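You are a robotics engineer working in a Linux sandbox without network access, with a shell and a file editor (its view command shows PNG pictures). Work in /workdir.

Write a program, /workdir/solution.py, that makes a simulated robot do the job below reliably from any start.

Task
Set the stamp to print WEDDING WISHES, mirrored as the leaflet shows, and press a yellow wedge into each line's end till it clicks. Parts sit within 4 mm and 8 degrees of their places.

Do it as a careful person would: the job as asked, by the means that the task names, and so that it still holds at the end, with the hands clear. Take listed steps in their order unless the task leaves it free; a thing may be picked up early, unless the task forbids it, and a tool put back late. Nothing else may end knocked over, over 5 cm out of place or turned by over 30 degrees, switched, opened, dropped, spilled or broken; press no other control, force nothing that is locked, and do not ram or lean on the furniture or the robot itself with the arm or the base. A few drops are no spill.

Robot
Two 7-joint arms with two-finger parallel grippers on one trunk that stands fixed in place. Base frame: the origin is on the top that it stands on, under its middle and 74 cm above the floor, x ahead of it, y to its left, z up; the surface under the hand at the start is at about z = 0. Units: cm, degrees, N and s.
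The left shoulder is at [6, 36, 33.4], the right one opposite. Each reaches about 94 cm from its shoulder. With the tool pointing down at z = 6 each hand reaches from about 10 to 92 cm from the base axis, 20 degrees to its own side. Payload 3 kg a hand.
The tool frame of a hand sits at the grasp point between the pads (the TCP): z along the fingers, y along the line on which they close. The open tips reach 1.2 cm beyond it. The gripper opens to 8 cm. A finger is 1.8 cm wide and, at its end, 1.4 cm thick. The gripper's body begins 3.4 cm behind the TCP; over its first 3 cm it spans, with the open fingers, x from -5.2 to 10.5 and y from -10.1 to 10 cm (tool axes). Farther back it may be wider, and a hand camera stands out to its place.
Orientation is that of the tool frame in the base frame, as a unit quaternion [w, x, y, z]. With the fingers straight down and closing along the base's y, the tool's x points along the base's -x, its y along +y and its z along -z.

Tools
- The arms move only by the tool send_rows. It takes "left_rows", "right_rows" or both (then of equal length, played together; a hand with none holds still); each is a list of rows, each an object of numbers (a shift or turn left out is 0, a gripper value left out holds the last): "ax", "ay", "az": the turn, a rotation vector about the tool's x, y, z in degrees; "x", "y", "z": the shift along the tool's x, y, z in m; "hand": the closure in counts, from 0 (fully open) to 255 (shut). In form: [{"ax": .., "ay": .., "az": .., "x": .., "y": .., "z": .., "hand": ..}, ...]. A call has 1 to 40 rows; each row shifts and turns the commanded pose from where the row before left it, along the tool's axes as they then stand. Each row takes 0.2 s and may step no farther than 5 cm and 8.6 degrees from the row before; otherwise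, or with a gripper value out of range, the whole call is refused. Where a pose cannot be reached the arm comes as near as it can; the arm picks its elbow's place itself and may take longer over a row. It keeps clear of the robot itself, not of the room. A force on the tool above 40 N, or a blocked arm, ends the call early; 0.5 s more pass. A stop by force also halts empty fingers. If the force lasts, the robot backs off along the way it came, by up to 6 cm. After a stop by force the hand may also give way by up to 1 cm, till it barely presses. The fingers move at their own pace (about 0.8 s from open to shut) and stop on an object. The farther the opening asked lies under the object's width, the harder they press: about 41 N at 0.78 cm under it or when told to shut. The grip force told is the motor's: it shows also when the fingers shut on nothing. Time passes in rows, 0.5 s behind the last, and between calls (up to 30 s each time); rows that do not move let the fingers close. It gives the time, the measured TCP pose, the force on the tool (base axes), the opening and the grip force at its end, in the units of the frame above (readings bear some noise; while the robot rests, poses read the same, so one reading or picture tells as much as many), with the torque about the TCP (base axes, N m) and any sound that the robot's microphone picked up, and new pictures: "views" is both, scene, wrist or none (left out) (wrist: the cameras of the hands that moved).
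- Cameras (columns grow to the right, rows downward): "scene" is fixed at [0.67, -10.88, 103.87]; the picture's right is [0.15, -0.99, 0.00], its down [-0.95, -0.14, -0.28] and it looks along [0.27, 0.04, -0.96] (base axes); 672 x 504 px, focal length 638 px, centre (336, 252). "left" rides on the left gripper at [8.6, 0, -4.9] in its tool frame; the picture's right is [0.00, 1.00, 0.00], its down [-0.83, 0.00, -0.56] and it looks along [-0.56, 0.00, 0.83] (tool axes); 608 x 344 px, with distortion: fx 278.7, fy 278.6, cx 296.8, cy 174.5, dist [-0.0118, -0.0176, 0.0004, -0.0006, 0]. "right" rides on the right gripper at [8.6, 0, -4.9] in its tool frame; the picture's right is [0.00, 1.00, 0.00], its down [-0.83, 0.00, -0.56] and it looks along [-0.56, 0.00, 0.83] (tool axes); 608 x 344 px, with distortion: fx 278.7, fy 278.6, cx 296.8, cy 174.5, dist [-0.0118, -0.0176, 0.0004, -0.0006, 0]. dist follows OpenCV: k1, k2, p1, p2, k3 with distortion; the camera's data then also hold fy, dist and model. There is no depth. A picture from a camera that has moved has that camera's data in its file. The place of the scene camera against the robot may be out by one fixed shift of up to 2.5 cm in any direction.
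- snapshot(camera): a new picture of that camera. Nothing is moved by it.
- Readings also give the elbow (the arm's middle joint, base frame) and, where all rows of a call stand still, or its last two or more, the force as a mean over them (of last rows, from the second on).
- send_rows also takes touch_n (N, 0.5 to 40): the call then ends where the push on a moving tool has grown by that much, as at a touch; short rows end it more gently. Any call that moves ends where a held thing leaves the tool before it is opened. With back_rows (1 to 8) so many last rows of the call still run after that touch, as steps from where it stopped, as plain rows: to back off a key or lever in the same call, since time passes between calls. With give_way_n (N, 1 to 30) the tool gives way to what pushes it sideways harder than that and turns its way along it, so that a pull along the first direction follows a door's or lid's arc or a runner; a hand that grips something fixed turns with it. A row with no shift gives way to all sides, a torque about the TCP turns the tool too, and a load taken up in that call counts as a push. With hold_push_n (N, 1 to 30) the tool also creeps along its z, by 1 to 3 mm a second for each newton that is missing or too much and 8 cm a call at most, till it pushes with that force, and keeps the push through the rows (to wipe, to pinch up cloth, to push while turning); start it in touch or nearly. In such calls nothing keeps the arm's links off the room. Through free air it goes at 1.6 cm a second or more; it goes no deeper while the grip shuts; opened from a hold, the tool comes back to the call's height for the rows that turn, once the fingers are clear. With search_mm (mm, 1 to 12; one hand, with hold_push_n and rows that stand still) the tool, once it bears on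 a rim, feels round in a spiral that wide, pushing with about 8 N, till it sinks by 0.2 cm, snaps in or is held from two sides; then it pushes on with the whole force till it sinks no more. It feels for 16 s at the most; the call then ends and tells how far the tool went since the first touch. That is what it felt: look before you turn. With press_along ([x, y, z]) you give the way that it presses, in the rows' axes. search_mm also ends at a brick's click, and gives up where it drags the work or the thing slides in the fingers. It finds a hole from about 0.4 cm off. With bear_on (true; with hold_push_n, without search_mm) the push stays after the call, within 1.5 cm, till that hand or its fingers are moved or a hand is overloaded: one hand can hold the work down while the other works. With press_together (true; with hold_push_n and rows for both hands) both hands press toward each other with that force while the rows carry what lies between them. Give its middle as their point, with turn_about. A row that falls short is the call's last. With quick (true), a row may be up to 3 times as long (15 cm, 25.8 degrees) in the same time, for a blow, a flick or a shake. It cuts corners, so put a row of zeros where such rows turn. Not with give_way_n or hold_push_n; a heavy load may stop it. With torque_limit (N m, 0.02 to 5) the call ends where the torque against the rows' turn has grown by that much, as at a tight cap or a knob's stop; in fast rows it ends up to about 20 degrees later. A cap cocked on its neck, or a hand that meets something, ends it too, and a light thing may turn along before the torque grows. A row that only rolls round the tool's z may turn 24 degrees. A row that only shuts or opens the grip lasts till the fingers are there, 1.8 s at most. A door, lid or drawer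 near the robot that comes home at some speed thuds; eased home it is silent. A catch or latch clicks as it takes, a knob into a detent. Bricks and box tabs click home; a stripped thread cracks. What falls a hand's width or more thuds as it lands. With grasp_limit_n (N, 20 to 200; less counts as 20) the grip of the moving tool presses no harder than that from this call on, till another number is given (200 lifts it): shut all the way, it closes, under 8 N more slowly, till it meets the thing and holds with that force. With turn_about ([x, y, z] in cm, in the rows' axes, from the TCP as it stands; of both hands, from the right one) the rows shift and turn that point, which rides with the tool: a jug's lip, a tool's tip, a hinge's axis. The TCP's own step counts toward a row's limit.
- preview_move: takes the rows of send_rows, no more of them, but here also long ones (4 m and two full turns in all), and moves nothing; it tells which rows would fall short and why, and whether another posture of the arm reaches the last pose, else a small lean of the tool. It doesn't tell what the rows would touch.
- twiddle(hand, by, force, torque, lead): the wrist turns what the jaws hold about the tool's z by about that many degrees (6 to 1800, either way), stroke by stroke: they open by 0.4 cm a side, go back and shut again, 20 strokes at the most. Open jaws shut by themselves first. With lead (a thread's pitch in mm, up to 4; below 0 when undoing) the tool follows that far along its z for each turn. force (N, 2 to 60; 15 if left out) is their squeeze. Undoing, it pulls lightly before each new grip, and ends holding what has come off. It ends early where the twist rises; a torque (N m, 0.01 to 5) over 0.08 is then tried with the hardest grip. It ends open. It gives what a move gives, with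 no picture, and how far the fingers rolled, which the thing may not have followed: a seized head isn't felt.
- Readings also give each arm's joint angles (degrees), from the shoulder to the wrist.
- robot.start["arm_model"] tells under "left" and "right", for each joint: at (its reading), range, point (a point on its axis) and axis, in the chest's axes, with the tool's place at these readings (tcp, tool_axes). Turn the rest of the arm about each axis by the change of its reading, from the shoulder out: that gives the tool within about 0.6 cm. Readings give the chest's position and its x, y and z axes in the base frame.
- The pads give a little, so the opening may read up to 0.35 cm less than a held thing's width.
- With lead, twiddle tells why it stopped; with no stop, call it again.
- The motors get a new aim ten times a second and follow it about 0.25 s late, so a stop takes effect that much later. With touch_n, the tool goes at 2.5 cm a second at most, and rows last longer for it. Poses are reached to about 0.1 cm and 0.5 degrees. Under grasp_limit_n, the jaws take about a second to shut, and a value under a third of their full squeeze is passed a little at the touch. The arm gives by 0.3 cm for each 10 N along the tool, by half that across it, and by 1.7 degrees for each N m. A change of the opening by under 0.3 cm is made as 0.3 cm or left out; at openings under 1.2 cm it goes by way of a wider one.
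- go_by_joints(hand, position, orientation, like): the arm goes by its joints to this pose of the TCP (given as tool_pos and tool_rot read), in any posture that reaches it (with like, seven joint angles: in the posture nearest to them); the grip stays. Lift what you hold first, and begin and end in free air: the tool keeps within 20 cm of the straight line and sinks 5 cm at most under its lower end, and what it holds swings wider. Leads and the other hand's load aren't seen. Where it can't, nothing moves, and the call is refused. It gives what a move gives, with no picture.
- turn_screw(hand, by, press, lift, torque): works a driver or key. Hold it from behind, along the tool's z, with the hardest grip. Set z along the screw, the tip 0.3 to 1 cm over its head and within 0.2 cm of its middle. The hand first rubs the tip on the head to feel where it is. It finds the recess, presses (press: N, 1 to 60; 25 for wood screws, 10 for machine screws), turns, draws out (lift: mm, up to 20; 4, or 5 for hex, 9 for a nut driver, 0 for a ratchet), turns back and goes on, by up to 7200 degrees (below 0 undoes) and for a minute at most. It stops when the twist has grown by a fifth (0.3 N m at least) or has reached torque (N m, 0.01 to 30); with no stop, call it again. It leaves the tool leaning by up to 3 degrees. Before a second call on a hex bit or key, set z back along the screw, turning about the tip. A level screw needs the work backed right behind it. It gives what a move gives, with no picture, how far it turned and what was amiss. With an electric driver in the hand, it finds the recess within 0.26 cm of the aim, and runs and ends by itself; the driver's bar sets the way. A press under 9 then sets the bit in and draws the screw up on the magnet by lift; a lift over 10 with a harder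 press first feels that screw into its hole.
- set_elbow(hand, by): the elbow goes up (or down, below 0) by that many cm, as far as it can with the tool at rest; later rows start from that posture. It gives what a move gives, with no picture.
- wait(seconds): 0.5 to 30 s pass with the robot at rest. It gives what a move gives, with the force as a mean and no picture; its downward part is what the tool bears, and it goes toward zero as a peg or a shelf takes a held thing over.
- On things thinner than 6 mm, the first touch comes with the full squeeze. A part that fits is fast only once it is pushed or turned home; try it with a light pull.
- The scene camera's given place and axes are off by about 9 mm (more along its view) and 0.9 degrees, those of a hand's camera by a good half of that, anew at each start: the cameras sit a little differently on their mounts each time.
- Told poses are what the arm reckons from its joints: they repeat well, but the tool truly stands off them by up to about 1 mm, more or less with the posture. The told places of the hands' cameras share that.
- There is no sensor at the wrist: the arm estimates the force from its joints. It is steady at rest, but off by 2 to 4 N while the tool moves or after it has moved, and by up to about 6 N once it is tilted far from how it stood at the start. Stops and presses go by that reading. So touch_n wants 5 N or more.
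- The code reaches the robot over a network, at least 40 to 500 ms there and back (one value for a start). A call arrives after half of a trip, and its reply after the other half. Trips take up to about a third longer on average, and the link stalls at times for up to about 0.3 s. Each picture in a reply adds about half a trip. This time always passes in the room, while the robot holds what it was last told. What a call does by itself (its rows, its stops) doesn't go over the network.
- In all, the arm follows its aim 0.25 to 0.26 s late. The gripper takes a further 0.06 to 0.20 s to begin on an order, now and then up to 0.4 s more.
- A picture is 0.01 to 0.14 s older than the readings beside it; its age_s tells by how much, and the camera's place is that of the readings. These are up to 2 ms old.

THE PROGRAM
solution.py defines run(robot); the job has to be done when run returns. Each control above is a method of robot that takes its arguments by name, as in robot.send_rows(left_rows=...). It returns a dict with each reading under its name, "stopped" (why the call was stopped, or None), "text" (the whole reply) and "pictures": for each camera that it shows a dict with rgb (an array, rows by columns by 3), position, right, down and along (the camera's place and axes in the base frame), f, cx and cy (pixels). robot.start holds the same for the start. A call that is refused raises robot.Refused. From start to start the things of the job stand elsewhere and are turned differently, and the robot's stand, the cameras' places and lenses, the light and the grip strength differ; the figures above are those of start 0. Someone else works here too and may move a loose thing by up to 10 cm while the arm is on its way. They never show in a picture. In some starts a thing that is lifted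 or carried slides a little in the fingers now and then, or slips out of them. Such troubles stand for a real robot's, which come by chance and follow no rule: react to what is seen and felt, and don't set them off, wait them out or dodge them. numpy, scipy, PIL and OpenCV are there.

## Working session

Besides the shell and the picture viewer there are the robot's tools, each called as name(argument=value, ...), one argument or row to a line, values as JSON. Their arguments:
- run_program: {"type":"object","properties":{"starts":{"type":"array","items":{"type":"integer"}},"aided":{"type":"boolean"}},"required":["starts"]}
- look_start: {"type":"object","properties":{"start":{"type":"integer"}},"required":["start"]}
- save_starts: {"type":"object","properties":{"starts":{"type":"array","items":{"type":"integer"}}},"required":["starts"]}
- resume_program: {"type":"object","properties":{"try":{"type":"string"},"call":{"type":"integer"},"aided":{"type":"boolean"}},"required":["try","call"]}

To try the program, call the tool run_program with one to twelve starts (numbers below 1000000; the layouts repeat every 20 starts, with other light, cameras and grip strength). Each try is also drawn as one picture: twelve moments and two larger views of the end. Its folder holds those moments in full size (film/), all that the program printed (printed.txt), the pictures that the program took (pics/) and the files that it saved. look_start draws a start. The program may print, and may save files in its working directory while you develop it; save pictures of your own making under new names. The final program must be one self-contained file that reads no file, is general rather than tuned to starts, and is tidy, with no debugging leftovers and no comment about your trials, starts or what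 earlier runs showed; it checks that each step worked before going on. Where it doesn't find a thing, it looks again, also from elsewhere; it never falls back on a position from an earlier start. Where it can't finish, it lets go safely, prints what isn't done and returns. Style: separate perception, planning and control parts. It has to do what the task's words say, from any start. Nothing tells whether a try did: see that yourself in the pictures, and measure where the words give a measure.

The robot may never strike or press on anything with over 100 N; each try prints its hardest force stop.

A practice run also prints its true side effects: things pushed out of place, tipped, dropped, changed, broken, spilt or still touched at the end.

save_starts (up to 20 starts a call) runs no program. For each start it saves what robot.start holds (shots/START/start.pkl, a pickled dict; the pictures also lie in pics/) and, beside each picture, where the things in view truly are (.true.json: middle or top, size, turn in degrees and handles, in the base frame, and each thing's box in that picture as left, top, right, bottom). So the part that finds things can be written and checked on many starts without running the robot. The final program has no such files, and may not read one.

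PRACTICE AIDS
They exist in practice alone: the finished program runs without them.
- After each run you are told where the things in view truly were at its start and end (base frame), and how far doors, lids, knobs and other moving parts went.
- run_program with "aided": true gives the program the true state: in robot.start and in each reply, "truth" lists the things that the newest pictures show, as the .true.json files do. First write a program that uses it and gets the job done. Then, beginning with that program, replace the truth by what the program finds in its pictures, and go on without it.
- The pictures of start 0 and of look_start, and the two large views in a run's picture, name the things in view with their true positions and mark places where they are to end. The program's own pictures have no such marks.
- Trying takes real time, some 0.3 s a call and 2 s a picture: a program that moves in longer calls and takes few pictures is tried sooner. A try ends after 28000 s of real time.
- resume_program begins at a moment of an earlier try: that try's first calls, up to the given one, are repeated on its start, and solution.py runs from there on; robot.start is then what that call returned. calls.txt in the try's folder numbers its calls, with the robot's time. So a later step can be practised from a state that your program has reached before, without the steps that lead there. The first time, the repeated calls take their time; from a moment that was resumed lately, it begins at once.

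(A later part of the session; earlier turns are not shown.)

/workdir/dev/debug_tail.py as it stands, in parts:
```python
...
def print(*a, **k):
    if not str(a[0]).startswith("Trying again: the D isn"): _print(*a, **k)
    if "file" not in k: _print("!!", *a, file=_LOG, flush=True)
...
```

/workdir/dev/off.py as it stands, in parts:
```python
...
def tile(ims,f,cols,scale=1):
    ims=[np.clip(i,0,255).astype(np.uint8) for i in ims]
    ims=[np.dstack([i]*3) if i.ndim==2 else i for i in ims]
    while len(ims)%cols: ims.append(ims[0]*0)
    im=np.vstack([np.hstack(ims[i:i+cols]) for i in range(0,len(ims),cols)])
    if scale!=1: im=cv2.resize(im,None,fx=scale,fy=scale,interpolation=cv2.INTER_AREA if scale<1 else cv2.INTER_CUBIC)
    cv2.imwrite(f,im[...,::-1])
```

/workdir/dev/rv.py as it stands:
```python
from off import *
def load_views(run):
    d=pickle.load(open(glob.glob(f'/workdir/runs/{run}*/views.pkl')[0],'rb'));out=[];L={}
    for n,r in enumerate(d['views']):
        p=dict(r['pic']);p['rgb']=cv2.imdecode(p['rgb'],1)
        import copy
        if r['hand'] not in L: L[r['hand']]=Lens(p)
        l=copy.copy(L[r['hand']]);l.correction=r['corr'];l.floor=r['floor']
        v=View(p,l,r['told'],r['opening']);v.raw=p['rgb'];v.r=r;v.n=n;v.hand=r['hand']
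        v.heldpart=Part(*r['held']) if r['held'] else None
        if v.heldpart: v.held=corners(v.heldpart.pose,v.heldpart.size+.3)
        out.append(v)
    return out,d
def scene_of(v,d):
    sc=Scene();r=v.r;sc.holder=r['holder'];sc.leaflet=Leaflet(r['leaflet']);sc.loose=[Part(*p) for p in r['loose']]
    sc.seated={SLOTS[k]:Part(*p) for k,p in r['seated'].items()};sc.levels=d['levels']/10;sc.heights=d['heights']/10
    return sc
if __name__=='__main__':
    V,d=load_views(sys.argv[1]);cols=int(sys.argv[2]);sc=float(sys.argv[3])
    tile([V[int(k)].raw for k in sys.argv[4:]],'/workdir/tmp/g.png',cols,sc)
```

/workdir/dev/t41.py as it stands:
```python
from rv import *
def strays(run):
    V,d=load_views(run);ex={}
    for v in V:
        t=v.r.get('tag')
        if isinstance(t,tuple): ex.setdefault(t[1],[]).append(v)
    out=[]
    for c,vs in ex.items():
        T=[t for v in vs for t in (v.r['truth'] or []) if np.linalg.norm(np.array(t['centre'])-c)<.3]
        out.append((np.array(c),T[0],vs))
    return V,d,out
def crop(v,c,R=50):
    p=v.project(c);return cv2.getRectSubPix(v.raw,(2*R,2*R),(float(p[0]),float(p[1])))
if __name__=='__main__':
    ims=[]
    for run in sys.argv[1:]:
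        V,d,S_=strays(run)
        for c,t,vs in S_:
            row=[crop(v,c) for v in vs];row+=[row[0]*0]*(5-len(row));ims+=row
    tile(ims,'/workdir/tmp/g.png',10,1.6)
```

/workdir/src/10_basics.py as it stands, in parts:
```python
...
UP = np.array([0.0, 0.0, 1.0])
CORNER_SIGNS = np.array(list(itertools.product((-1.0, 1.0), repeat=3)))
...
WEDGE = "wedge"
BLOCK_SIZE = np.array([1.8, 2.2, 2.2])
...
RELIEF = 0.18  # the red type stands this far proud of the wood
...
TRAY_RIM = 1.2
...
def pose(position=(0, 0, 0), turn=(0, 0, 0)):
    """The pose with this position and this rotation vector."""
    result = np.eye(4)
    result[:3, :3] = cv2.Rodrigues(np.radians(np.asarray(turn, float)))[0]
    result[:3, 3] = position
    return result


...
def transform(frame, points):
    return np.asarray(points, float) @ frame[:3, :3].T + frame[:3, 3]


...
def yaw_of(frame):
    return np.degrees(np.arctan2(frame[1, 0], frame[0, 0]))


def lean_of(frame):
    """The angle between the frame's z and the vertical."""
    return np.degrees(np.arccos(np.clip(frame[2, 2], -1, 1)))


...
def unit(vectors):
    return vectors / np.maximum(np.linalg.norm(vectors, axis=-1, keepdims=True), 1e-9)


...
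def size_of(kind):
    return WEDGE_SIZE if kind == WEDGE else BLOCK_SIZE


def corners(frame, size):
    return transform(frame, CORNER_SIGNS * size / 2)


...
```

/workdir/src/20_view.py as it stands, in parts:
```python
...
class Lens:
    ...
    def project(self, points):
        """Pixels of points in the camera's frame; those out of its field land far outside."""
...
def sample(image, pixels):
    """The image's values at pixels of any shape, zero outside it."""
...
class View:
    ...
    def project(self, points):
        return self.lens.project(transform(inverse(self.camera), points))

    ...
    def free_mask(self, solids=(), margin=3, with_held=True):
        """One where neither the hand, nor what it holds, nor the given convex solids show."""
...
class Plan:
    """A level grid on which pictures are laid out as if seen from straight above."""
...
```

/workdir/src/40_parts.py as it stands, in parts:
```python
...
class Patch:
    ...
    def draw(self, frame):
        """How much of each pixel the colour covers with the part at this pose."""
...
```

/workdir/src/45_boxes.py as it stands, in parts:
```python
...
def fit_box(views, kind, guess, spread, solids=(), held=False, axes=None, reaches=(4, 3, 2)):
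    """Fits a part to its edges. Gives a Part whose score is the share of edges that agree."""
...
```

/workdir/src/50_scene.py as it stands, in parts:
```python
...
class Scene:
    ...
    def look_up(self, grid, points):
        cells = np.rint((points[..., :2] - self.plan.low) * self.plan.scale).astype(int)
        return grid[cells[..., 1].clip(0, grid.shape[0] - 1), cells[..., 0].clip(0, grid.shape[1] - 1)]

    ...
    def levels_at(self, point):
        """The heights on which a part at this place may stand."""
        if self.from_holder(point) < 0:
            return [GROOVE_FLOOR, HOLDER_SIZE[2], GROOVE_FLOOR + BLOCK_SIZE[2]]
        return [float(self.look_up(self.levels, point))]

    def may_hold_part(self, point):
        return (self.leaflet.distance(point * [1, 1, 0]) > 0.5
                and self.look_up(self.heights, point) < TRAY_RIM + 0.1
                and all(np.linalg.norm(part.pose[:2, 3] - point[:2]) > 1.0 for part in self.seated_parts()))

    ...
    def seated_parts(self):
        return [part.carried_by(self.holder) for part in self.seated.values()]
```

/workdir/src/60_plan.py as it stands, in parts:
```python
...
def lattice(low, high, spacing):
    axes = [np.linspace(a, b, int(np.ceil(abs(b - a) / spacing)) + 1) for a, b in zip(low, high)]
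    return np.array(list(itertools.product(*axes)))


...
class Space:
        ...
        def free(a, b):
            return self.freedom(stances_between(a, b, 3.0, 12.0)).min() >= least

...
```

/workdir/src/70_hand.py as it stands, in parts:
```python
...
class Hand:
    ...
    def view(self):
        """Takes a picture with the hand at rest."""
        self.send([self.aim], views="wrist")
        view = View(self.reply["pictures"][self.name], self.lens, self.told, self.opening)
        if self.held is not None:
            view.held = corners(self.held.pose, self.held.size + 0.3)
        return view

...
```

View /workdir/tmp/g1.png

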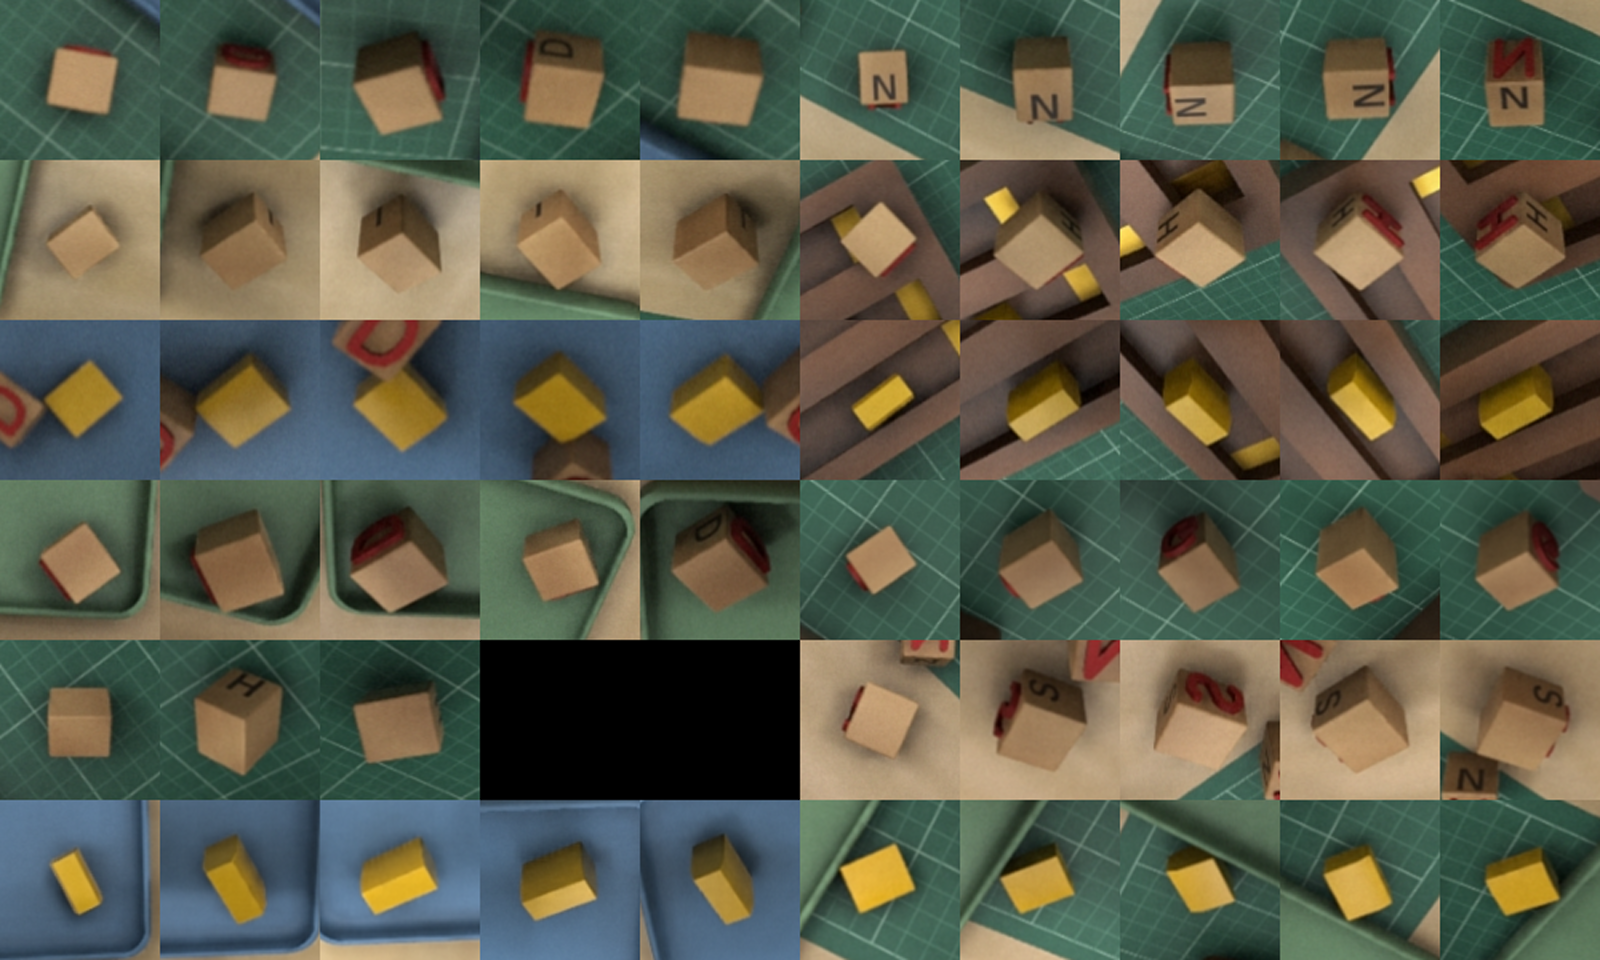

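View /workdir/tmp/g.png

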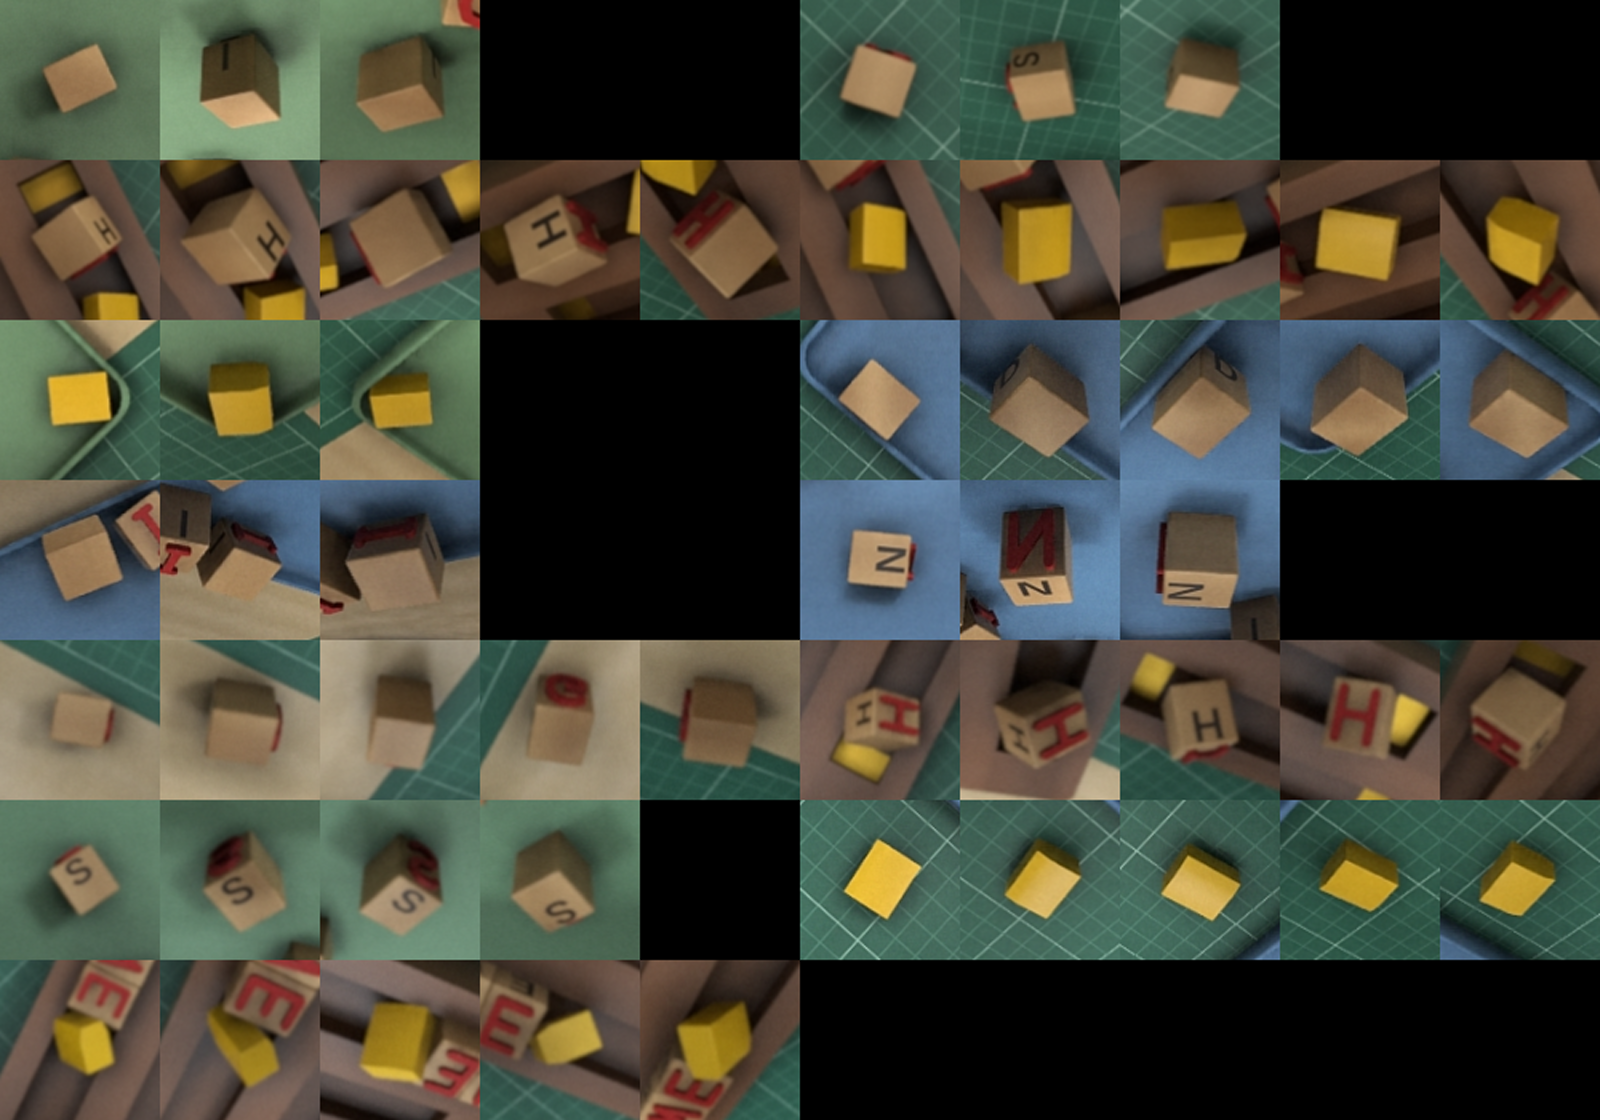

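```bash
cd /workdir && cat > src/57_strays.py <<'EOF'
# ---- Parts that have toppled, or lie where they fell ----

def part_colour(view, wedge):
    """One where the view has a wedge's yellow, or else a block's light wood or red type."""
    _, green, blue = cv2.split(view.rgb)
    wood = (view.redness > 0.035) & (green - blue > 0.05 * (green + blue + 20)) & (view.yellowness < 0.33)
    return (view.yellowness > 0.27 if wedge else wood | (view.redness > 0.3)).astype(np.float32)


def stray_spots(view, scene, wedge):
    """Places where a view shows a small patch of a part's colour that has edges all round it and
    belongs to no known part, as (contrast, point), the clearest first."""
    plan = Plan(view.eye - 28, view.eye + 28, 2.0, 8)
    image, seen = plan.draw(view, np.log(view.rgb + 25))
    image = cv2.GaussianBlur(image, (0, 0), 1.0)
    slopes = [cv2.Sobel(image, -1, *order, scale=0.25) * cv2.erode(seen.astype(np.float32), np.ones((7, 7)))[..., None]
              for order in ((1, 0), (0, 1))]
    contrasts = []
    for x, y, _ in map(heading, range(0, 360, 30)):
        ray = cv2.line(np.zeros((31, 31), np.uint8), (round(15 + 4 * x), round(15 + 4 * y)), (round(15 + 14 * x), round(15 + 14 * y)), 1)
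        contrasts.append(cv2.dilate(np.linalg.norm(x * slopes[0] + y * slopes[1], axis=-1), ray))
    known = view.free_mask([corners(part.pose, part.size + 0.2) for part in scene.loose + scene.seated_parts()], 1)
    inside = cv2.blur(plan.draw(view, part_colour(view, wedge) * known)[0], (7, 7)) > 0.85
    contrast = cv2.GaussianBlur(np.sort(contrasts, 0)[:3].mean(0) * inside, (0, 0), 2.0)
    peaks = (contrast == cv2.dilate(contrast, np.ones((25, 25)))) & (contrast > 0.02)
    spots = [(float(value), point) for value, point in zip(contrast[peaks], plan.points[peaks]) if scene.may_hold_part(point)]
    return sorted(spots, key=lambda spot: -spot[0])
EOF
cd dev && cat > t42.py <<'EOF'
from t41 import *
def truth_parts(v): return [t for t in v.r['truth'] if 'block' in t['name'] or 'wedge' in t['name']]
def cases():
    for run in ['017_start211','017_start212','017_start214','017_start216']:
        V,d=load_views(run);yield run,d,[v for v in V if v.r.get('tag')=='search']
    for run,first in (('017_start207',17),('017_start213',20),('018_start117',28)):
        V,d=load_views(run);yield run,d,V[first:]
if __name__=='__main__':
  bad=[];good=[]
  for run,d,vs in cases():
    best={}
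    for v in vs:
        sc=scene_of(v,d);T=truth_parts(v)
        unknown=[t for t in T if not any(np.linalg.norm(p.pose[:3,3]-t['centre'])<.8 for p in sc.loose+sc.seated_parts())]
        for wedge in (0,1):
            t0=time.time();sp=stray_spots(v,sc,wedge);dt=time.time()-t0
            for t in unknown:
                if ('wedge' in t['name'])==wedge:
                    px=v.project(np.array(t['centre']))
                    if sample(v.free_mask(margin=20),px[None])[0]>.99: best.setdefault((t['name'][7:10],*t['centre']),[]).append(round(max([s for s,p in sp if np.linalg.norm(v.project(p)-px)<20]+[0]),2))
            for s,p in sp:
                if not any(np.linalg.norm(v.project(p)-v.project(np.array(t['centre'])))<20 for t in unknown if ('wedge' in t['name'])==wedge): bad.append((s,wedge,crop(v,p,32)))
    print(run,len(vs),round(dt,2),best)
  bad.sort(key=lambda b:-b[0]);print(len(bad),[(round(b[0],2),b[1]) for b in bad[:80:4]])
  tile([b[2] for b in bad[:80]],'/workdir/tmp/g.png',16,1.5)
EOF
python3 t42.py
```

```text
017_start211 8 0.08 {('n b', 35.8, -20.3, 1.1): [0.27, 0.38, 0.37, 0.44], ('i b', 43.8, -24.9, 1.1): [0.29, 0.22, 0.23], ('h b', 23.5, -9.0, 3.6): [0.44, 0.46], ('s b', 35.7, -25.8, 1.1): [0.42, 0.36, 0.44], (' we', 32.4, 12.4, 1.0): [0.25, 0.05, 0, 0.1, 0.12], ('d b', 32.7, 2.1, 0.9): [0.53, 0.51], (' we', 28.1, -5.8, 2.7): [0.42, 0.4]}
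017_start212 8 0.09 {(' we', 34.7, -21.4, 0.6): [0.49, 0.56, 0.5, 0.6], ('h b', 16.8, -9.2, 1.3): [0.36, 0.51], ('i b', 40.9, 4.9, 1.1): [0.31, 0.36, 0.15, 0.34], ('g b', 29.4, 3.3, 1.1): [0.46, 0.43, 0.43], ('d b', 46.5, -26.7, 1.3): [0.24], ('n b', 37.2, -4.0, 1.1): [0.32, 0.31], ('s b', 40.8, -3.0, 0.9): [0.2], (' we', 45.6, 33.6, 1.3): [0.36, 0.25]}
017_start214 8 0.09 {('d b', 30.5, -19.2, 1.5): [0.37, 0.35, 0.35, 0.33], (' we', 22.8, -14.9, 1.0): [0.52, 0.44], ('i b', 31.3, -30.8, 1.5): [0.22, 0.28], ('s b', 14.4, -0.3, 0.9): [0.46, 0.48, 0.14], ('n b', 40.6, 11.8, 1.1): [0.33, 0.23, 0.28], ('h b', 25.9, 7.9, 3.1): [0.28, 0, 0], (' we', 28.8, 6.0, 2.9): [0.44, 0.35, 0.44, 0.51]}
017_start216 8 0.09 {('s b', 35.3, -36.3, 1.5): [0.25, 0.18, 0.24], (' we', 30.5, -11.0, 3.3): [0.21, 0.37, 0.25, 0.26, 0.24], ('g b', 39.3, -18.5, 1.1): [0.31, 0.35, 0.22], ('d b', 26.6, 11.8, 1.5): [0.37, 0.46, 0.17, 0.41], (' we', 32.1, 6.8, 0.6): [0.51, 0.48, 0.56, 0.49], ('i b', 24.6, 27.5, 1.6): [0.34], ('n b', 30.0, 31.8, 1.5): [0.33, 0.34], ('h b', 34.8, -5.0, 3.4): [0.24, 0.29]}
017_start207 16 0.09 {('n b', 35.7, -24.3, 1.5): [0.23], (' we', 28.7, -24.1, 1.3): [0.29], ('i b', 19.6, 38.8, 0.9): [0.26, 0.21]}
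017_start213 28 0.1 {('w b', 34.7, -13.4, 3.3): [0.25, 0.26, 0.39, 0.23, 0.31, 0.16, 0.16, 0.39, 0.24, 0.28]}
018_start117 15 0.1 {('d b', 27.8, -14.2, 3.3): [0.3, 0.37, 0.33, 0.42, 0.3, 0.34]}
1473 [(0.44, 1), (0.41, 0), (0.39, 0), (0.37, 0), (0.37, 0), (0.36, 0), (0.35, 0), (0.34, 0), (0.33, 0), (0.32, 0), (0.32, 0), (0.32, 1), (0.31, 0), (0.31, 0), (0.3, 0), (0.3, 1), (0.29, 0), (0.29, 0), (0.29, 0), (0.29, 1)]
numpy/_core/_methods.py:134: RuntimeWarning: overflow encountered in reduce
  ret = umr_sum(arr, axis, dtype, out, keepdims, where=where)
/workdir/src/57_strays.py:24: RuntimeWarning: invalid value encountered in multiply
  contrast = cv2.GaussianBlur(np.sort(contrasts, 0)[:3].mean(0) * inside, (0, 0), 2.0)
```

View /workdir/tmp/g.png

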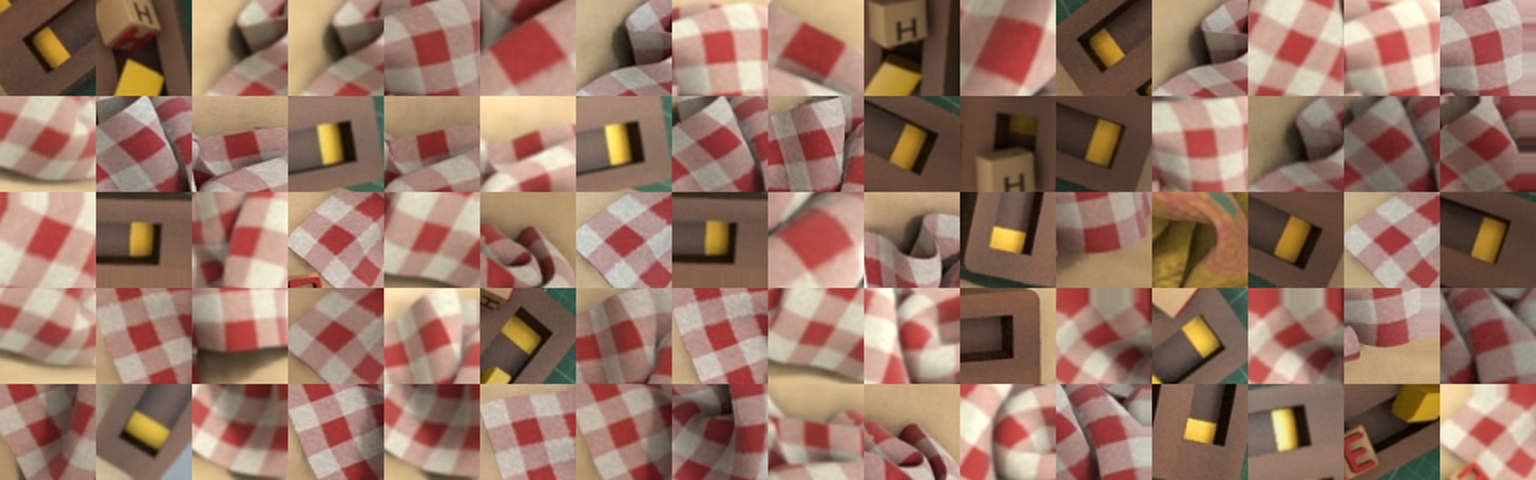

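```bash
cd /workdir && cat > src/57_strays.py <<'EOF'
# ---- Parts that have toppled, or lie where they fell ----

def part_colour(view, wedge):
    """One where the view has a wedge's yellow, or else a block's light wood or red type."""
    _, green, blue = cv2.split(view.rgb)
    wood = (view.redness > 0.035) & (green - blue > 0.05 * (green + blue + 20)) & (view.yellowness < 0.33)
    return (view.yellowness > 0.27 if wedge else wood | (view.redness > 0.3)).astype(np.float32)


def enclosure(image, seen):
    """For each cell of a plan, how strong the weakest of the edges are that lie 4 to 14 cells round it."""
    valid = cv2.erode(seen.astype(np.float32), np.ones((7, 7)))[..., None]
    slopes = [cv2.Sobel(cv2.GaussianBlur(image, (0, 0), 1.0), -1, *order, scale=0.25) * valid
              for order in ((1, 0), (0, 1))]
    strengths = []
    for x, y, _ in map(heading, range(0, 360, 30)):
        ray = cv2.line(np.zeros((31, 31), np.uint8), *[(round(15 + r * x), round(15 + r * y)) for r in (4, 14)], 1)
        strengths.append(cv2.dilate(np.linalg.norm(x * slopes[0] + y * slopes[1], axis=-1), ray, borderValue=0))
    return np.sort(strengths, 0)[:3].mean(0)


def stray_spots(view, scene, wedge):
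    """Places where a view shows a small patch of a part's colour that has edges all round it and
    belongs to no known part, as (contrast, point), the clearest first."""
    plan = Plan(view.eye - 28, view.eye + 28, 2.0, 8)
    unknown = view.free_mask([corners(part.pose, part.size + 0.2) for part in scene.loose + scene.seated_parts()], 1)
    inside = cv2.blur(plan.draw(view, part_colour(view, wedge) * unknown)[0], (7, 7)) > 0.85
    by_cloth = cv2.dilate(scene.look_up(scene.heights, plan.points), np.ones((41, 41))) > TRAY_RIM + 0.1
    contrast = enclosure(*plan.draw(view, np.log(view.rgb + 25))) * inside * np.where(by_cloth, 0.3, 1)
    contrast = cv2.GaussianBlur(contrast, (0, 0), 2.0)
    peaks = (contrast == cv2.dilate(contrast, np.ones((25, 25)))) & (contrast > 0.05)
    return sorted((spot for spot in zip(contrast[peaks], plan.points[peaks]) if scene.may_hold_part(spot[1])),
                  key=lambda spot: -spot[0])
EOF
cd dev && python3 t42.py | tail -1
```

```text
576 [(np.float64(0.44), 1), (np.float64(0.39), 0), (np.float64(0.37), 0), (np.float64(0.34), 0), (np.float64(0.32), 0), (np.float64(0.31), 1), (np.float64(0.3), 0), (np.float64(0.29), 1), (np.float64(0.28), 0), (np.float64(0.27), 1), (np.float64(0.26), 0), (np.float64(0.26), 0), (np.float64(0.25), 1), (np.float64(0.25), 0), (np.float64(0.25), 1), (np.float64(0.24), 0), (np.float64(0.24), 0), (np.float64(0.23), 1), (np.float64(0.23), 1), (np.float64(0.22), 0)]
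```

View /workdir/tmp/g.png

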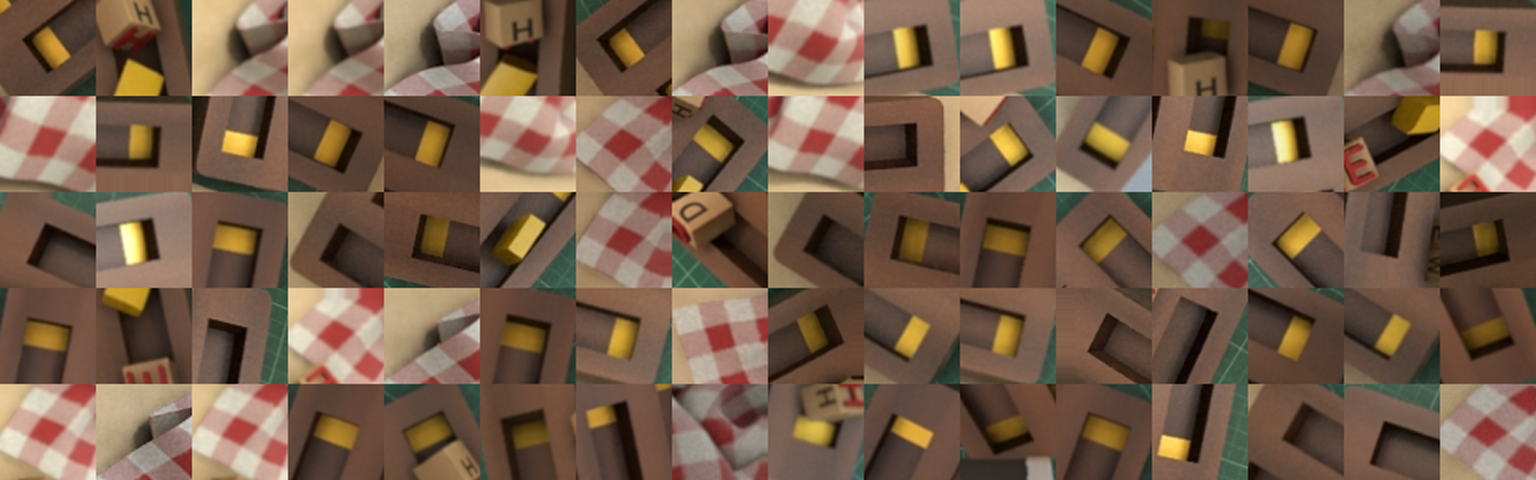

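```bash
cd /workdir && cat >> src/57_strays.py <<'EOF'


def edge_tensor(view, solids):
    """For each pixel the squared slopes of the colours (xx, xy, yy); zero where the sight isn't free."""
    image = cv2.GaussianBlur(np.log(view.rgb + 25), (0, 0), 1.0)
    dx, dy = (cv2.Sobel(image, -1, *order, scale=0.125) for order in ((1, 0), (0, 1)))
    tensor = np.dstack([(a * b).sum(-1) for a, b in ((dx, dx), (dx, dy), (dy, dy))])
    tensor /= tensor[..., :1] + tensor[..., 2:] + 0.03 ** 2
    return cv2.GaussianBlur(tensor * view.free_mask(solids)[..., None], (0, 0), 1.5)


def box_support(view, tensor, size, middles, turns):
    """For each of many poses of a box, how well the picture's edges run along those of the box."""
    sides = np.array([np.roll((0, a, b), k) for k in range(3) for a in (-1, 1) for b in (-1, 1)])
    axes = turns.as_matrix().transpose(0, 2, 1)
    eye = np.einsum("nij,nj->ni", axes, view.eye - middles)
    shows = (sides * eye[:, None] > size / 2 + 1.0).any(-1)
    ends = [view.project(middles[:, None] + (sides + end * (sides == 0)) * size / 2 @ axes) for end in (-0.6, 0.6)]
    x, y = np.moveaxis(unit(ends[1] - ends[0]), -1, 0)
    xx, xy, yy = np.moveaxis(sample(tensor, np.linspace(*ends, 3)).mean(0), -1, 0)
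    return (((y * y - x * x) * (xx - yy) - 4 * x * y * xy) * shows).sum(1) / np.maximum(shows.sum(1), 6)


def seek_box(views, size, spot, heights, solids):
    """The pose at which a box fits the views best, with its middle near a spot and between two
    heights. Many poses are drawn by lot, and the best of them are improved by random steps."""
    lots = np.random.default_rng(0)
    tensors = [edge_tensor(view, solids) for view in views]

    def support(middles, turns):
        return sum(box_support(view, tensor, size, middles, turns) for view, tensor in zip(views, tensors))

    middles = lots.uniform((*spot[:2] - 0.6, heights[0]), (*spot[:2] + 0.6, heights[1]), (12000, 3))
    resting = Rotation.from_rotvec(np.outer(lots.uniform(0, 7, 4000), UP)) * QUARTER_TURNS[lots.integers(24, size=4000)]
    turns = Rotation.concatenate([resting, Rotation.random(8000, lots)])
    best = np.argsort(-support(middles, turns))[:60]
    for step in np.geomspace(0.2, 0.04, 8):
        noise = lots.normal(0, step, (len(best), 25, 6)) * (np.arange(25) > 0)[:, None]
        middles = middles[best.repeat(25)] + noise[..., :3].reshape(-1, 3)
        turns = Rotation.from_rotvec(0.8 * noise[..., 3:].reshape(-1, 3)) * turns[best.repeat(25)]
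        scores = support(middles, turns).reshape(-1, 25)
        best = 25 * np.arange(len(best)) + scores.argmax(1)
    k = scores.argmax()
    return pose(middles[k], turns[k].as_rotvec(degrees=True))


def type_evidence(views, frame, solids):
    """1 if the views show red type on the block's upper face, -1 if they show bare wood, else 0."""
    face = transform(frame, lattice((-0.55, -0.8, BLOCK_SIZE[2] / 2), (0.55, 0.8, BLOCK_SIZE[2] / 2), 0.1))
    reds = []
    for view in views:
        if unit(view.eye - face[0]) @ frame[:3, 2] > 0.3:
            pixels = view.project(face)
            reds += list(sample(view.redness, pixels)[sample(view.free_mask(solids), pixels) > 0.99] > 0.24)
    return 0 if len(reds) < len(face) / 2 else 1 if np.mean(reds) > 0.1 else -1


QUARTER_TURNS = Rotation.create_group("O")


def identify_stray(views, kind, spot, scene):
    """Fits a part of this kind, lying any way up, to views from all round a spot. Or None."""
    solids = [corners(part.pose, part.size) for part in scene.loose + scene.seated_parts()]
    relief = (kind != WEDGE) * RELIEF * UP
    levels = scene.levels_at(spot)
    body = seek_box(views, size_of(kind) - relief, spot, (levels[0] + 0.5, levels[-1] + 1.7), solids)
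    rated = []
    for turn in QUARTER_TURNS:
        if turn.apply((1, 0, 0)).sum() > 0:  # half a turn about its z leaves the shape as it is
            guess = body @ pose(turn=turn.as_rotvec(degrees=True)) @ pose(relief / 2)
            fit = fit_box(views, kind, guess, (0.3, 0.3, 0.3, 8, 8, 8), solids, reaches=(6, 4, 3, 2))
            rated.append((fit.score + (0 if kind == WEDGE else type_evidence(views, fit.pose, solids) / 3), fit))
    rated.sort(key=lambda option: -option[0])
    return rated
EOF
cd dev && cat > t43.py <<'EOF'
from t41 import *
def draw(v,part,R=50,s=2):
    c=part.pose[:3,3];p=v.project(c);im=cv2.resize(crop(v,c,R),None,fx=s,fy=s,interpolation=cv2.INTER_CUBIC)
    size=part.size-(part.kind!=WEDGE)*RELIEF*UP;C=(v.project(corners(part.pose@pose((size-part.size)/2),size))-p+R-.5)*s+s/2-.5
    for i in range(8):
        top=CORNER_SIGNS[i][2]>0
        cv2.circle(im,tuple(C[i].round().astype(int).tolist()),2,(255,0,255) if top else (0,255,255),-1)
    return im
def known(v,d,c):
    sc=scene_of(v,d)
    return sc
if __name__=='__main__':
  ims=[];rng=np.random.default_rng(1)
  for run in sys.argv[1:]:
    V,d,S_=strays(run)
    for c,t,vs in S_:
        sc=known(vs[0],d,c);kind=WEDGE if 'wedge' in t['name'] else t['name'][7].upper()
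        sp=sorted(stray_spots(vs[0],sc,kind==WEDGE),key=lambda s:np.linalg.norm(s[1][:2]-c[:2]))[0]
        t0=time.time();r=identify_stray(vs,kind,sp[1],sc);f=r[0][1]
        print(kind,len(vs),f"spot {sp[0]:.2f} {np.linalg.norm(sp[1][:2]-c[:2]):.2f} err",(f.pose[:3,3]-c).round(2),'tilt',t['tilt'],round(lean_of(f.pose)),'yaw',t['yaw'],round(yaw_of(f.pose)),f"s{f.score:.2f}",[(round(float(a),2),round(lean_of(b.pose))) for a,b in r[:3]],f"{time.time()-t0:.1f}s")
        row=[draw(v,f) for v in vs];row+=[row[0]*0]*(5-len(row));ims+=row
  tile(ims,'/workdir/tmp/g.png',10,.8)
EOF
python3 t43.py 017_start211 017_start212 017_start214 017_start216
```

```text
D 5 spot 0.54 0.11 err [0.05 0.09 0.03] tilt 90 89 yaw -62.0 125 s0.84 [(1.18, 89), (0.95, 90), (0.51, 91)] 1.2s
N 5 spot 0.44 0.21 err [-0.01  0.12  0.01] tilt 90 89 yaw 120.0 121 s0.83 [(1.16, 89), (0.8, 88), (0.75, 179)] 1.1s
I 5 spot 0.10 1.52 err [-0.07  0.13 -0.03] tilt 180 179 yaw 53.0 53 s0.67 [(0.67, 179), (0.35, 1), (0.33, 172)] 1.2s
H 5 spot 0.50 0.10 err [-0.01  0.09 -0.02] tilt 90 89 yaw -60.0 120 s0.66 [(0.99, 89), (0.78, 85), (0.54, 177)] 1.2s
wedge 5 spot 0.36 0.40 err [0.09 0.06 0.09] tilt 90 96 yaw -2.0 166 s0.72 [(0.72, 96), (0.67, 89), (0.49, 92)] 1.1s
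wedge 5 spot 0.48 0.21 err [-0.06  0.16  0.02] tilt 180 180 yaw 91.0 -89 s0.76 [(0.76, 180), (0.65, 5), (0.39, 97)] 1.1s
D 5 spot 0.38 0.09 err [ 0.09 -0.05 -0.02] tilt 90 89 yaw 38.0 -33 s0.79 [(1.13, 89), (0.83, 94), (0.55, 176)] 1.1s
G 5 spot 0.46 0.09 err [-0.   -0.03 -0.04] tilt 90 90 yaw -19.0 162 s0.61 [(0.94, 90), (0.7, 95), (0.53, 179)] 1.1s
H 3 spot 0.42 0.07 err [ 0.17  0.15 -0.03] tilt 144 127 yaw -127.0 -126 s0.81 [(0.81, 127), (0.8, 146), (0.62, 85)] 0.7s
S 5 spot 0.17 0.26 err [ 0.09 -0.06 -0.  ] tilt 90 91 yaw 17.0 62 s0.66 [(0.99, 91), (0.72, 93), (0.66, 89)] 1.1s
wedge 5 spot 0.29 0.11 err [-0.01 -0.11 -0.02] tilt 180 179 yaw -66.0 115 s0.80 [(0.8, 179), (0.66, 4), (0.33, 96)] 1.1s
wedge 5 spot 0.60 0.12 err [-0.   -0.11 -0.02] tilt 90 89 yaw 48.0 36 s0.84 [(0.84, 89), (0.76, 96), (0.35, 99)] 1.1s
I 3 spot 0.31 0.08 err [-0.06 -0.    0.01] tilt 180 180 yaw 36.0 -145 s0.80 [(0.8, 180), (0.69, 88), (0.59, 88)] 0.6s
S 3 spot 0.52 0.06 err [-0.02 -0.    0.01] tilt 90 89 yaw 22.0 117 s0.81 [(0.81, 89), (0.7, 87), (0.64, 173)] 0.6s
H 5 spot 0.31 0.28 err [-0.02 -0.    0.06] tilt 90 90 yaw 70.0 70 s0.71 [(1.04, 90), (0.82, 91), (0.5, 121)] 1.0s
wedge 5 spot 0.52 0.18 err [-0.06 -0.01 -0.03] tilt 63 64 yaw 62.0 -118 s0.79 [(0.79, 64), (0.7, 120), (0.51, 105)] 1.1s
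wedge 3 spot 0.48 0.05 err [-0.03 -0.06  0.  ] tilt 90 90 yaw -123.0 -58 s0.86 [(0.86, 90), (0.83, 96), (0.67, 10)] 0.6s
D 5 spot 0.41 0.13 err [ 0.    0.05 -0.08] tilt 180 179 yaw 90.0 -89 s0.67 [(0.67, 179), (0.33, 165), (0.3, 1)] 1.0s
I 3 spot 0.39 0.10 err [ 0.04  0.1  -0.04] tilt 116 114 yaw -3.0 -3 s0.79 [(1.12, 114), (0.87, 112), (0.74, 150)] 0.6s
N 3 spot 0.39 0.09 err [ 0.01  0.14 -0.08] tilt 90 89 yaw 165.0 164 s0.75 [(1.08, 89), (0.93, 85), (0.75, 91)] 0.6s
G 5 spot 0.11 0.46 err [-0.04  0.15 -0.01] tilt 90 90 yaw -163.0 19 s0.68 [(1.01, 90), (0.71, 88), (0.56, 179)] 1.0s
H 5 spot 0.28 0.95 err [-0.02  0.14  0.08] tilt 39 36 yaw 45.0 -134 s0.65 [(0.99, 36), (0.68, 36), (0.65, 143)] 1.1s
S 4 spot 0.28 0.09 err [-0.1   0.12  0.  ] tilt 90 89 yaw -56.0 125 s0.74 [(1.08, 89), (0.68, 90), (0.52, 177)] 0.9s
wedge 5 spot 0.57 0.13 err [ 0.06  0.1  -0.04] tilt 90 89 yaw 15.0 -157 s0.84 [(0.84, 89), (0.82, 96), (0.46, 21)] 1.2s
wedge 5 spot 0.40 0.29 err [-0.04  0.08  0.01] tilt 111 110 yaw -22.0 -22 s0.88 [(0.88, 110), (0.8, 72), (0.57, 111)] 1.1s
```

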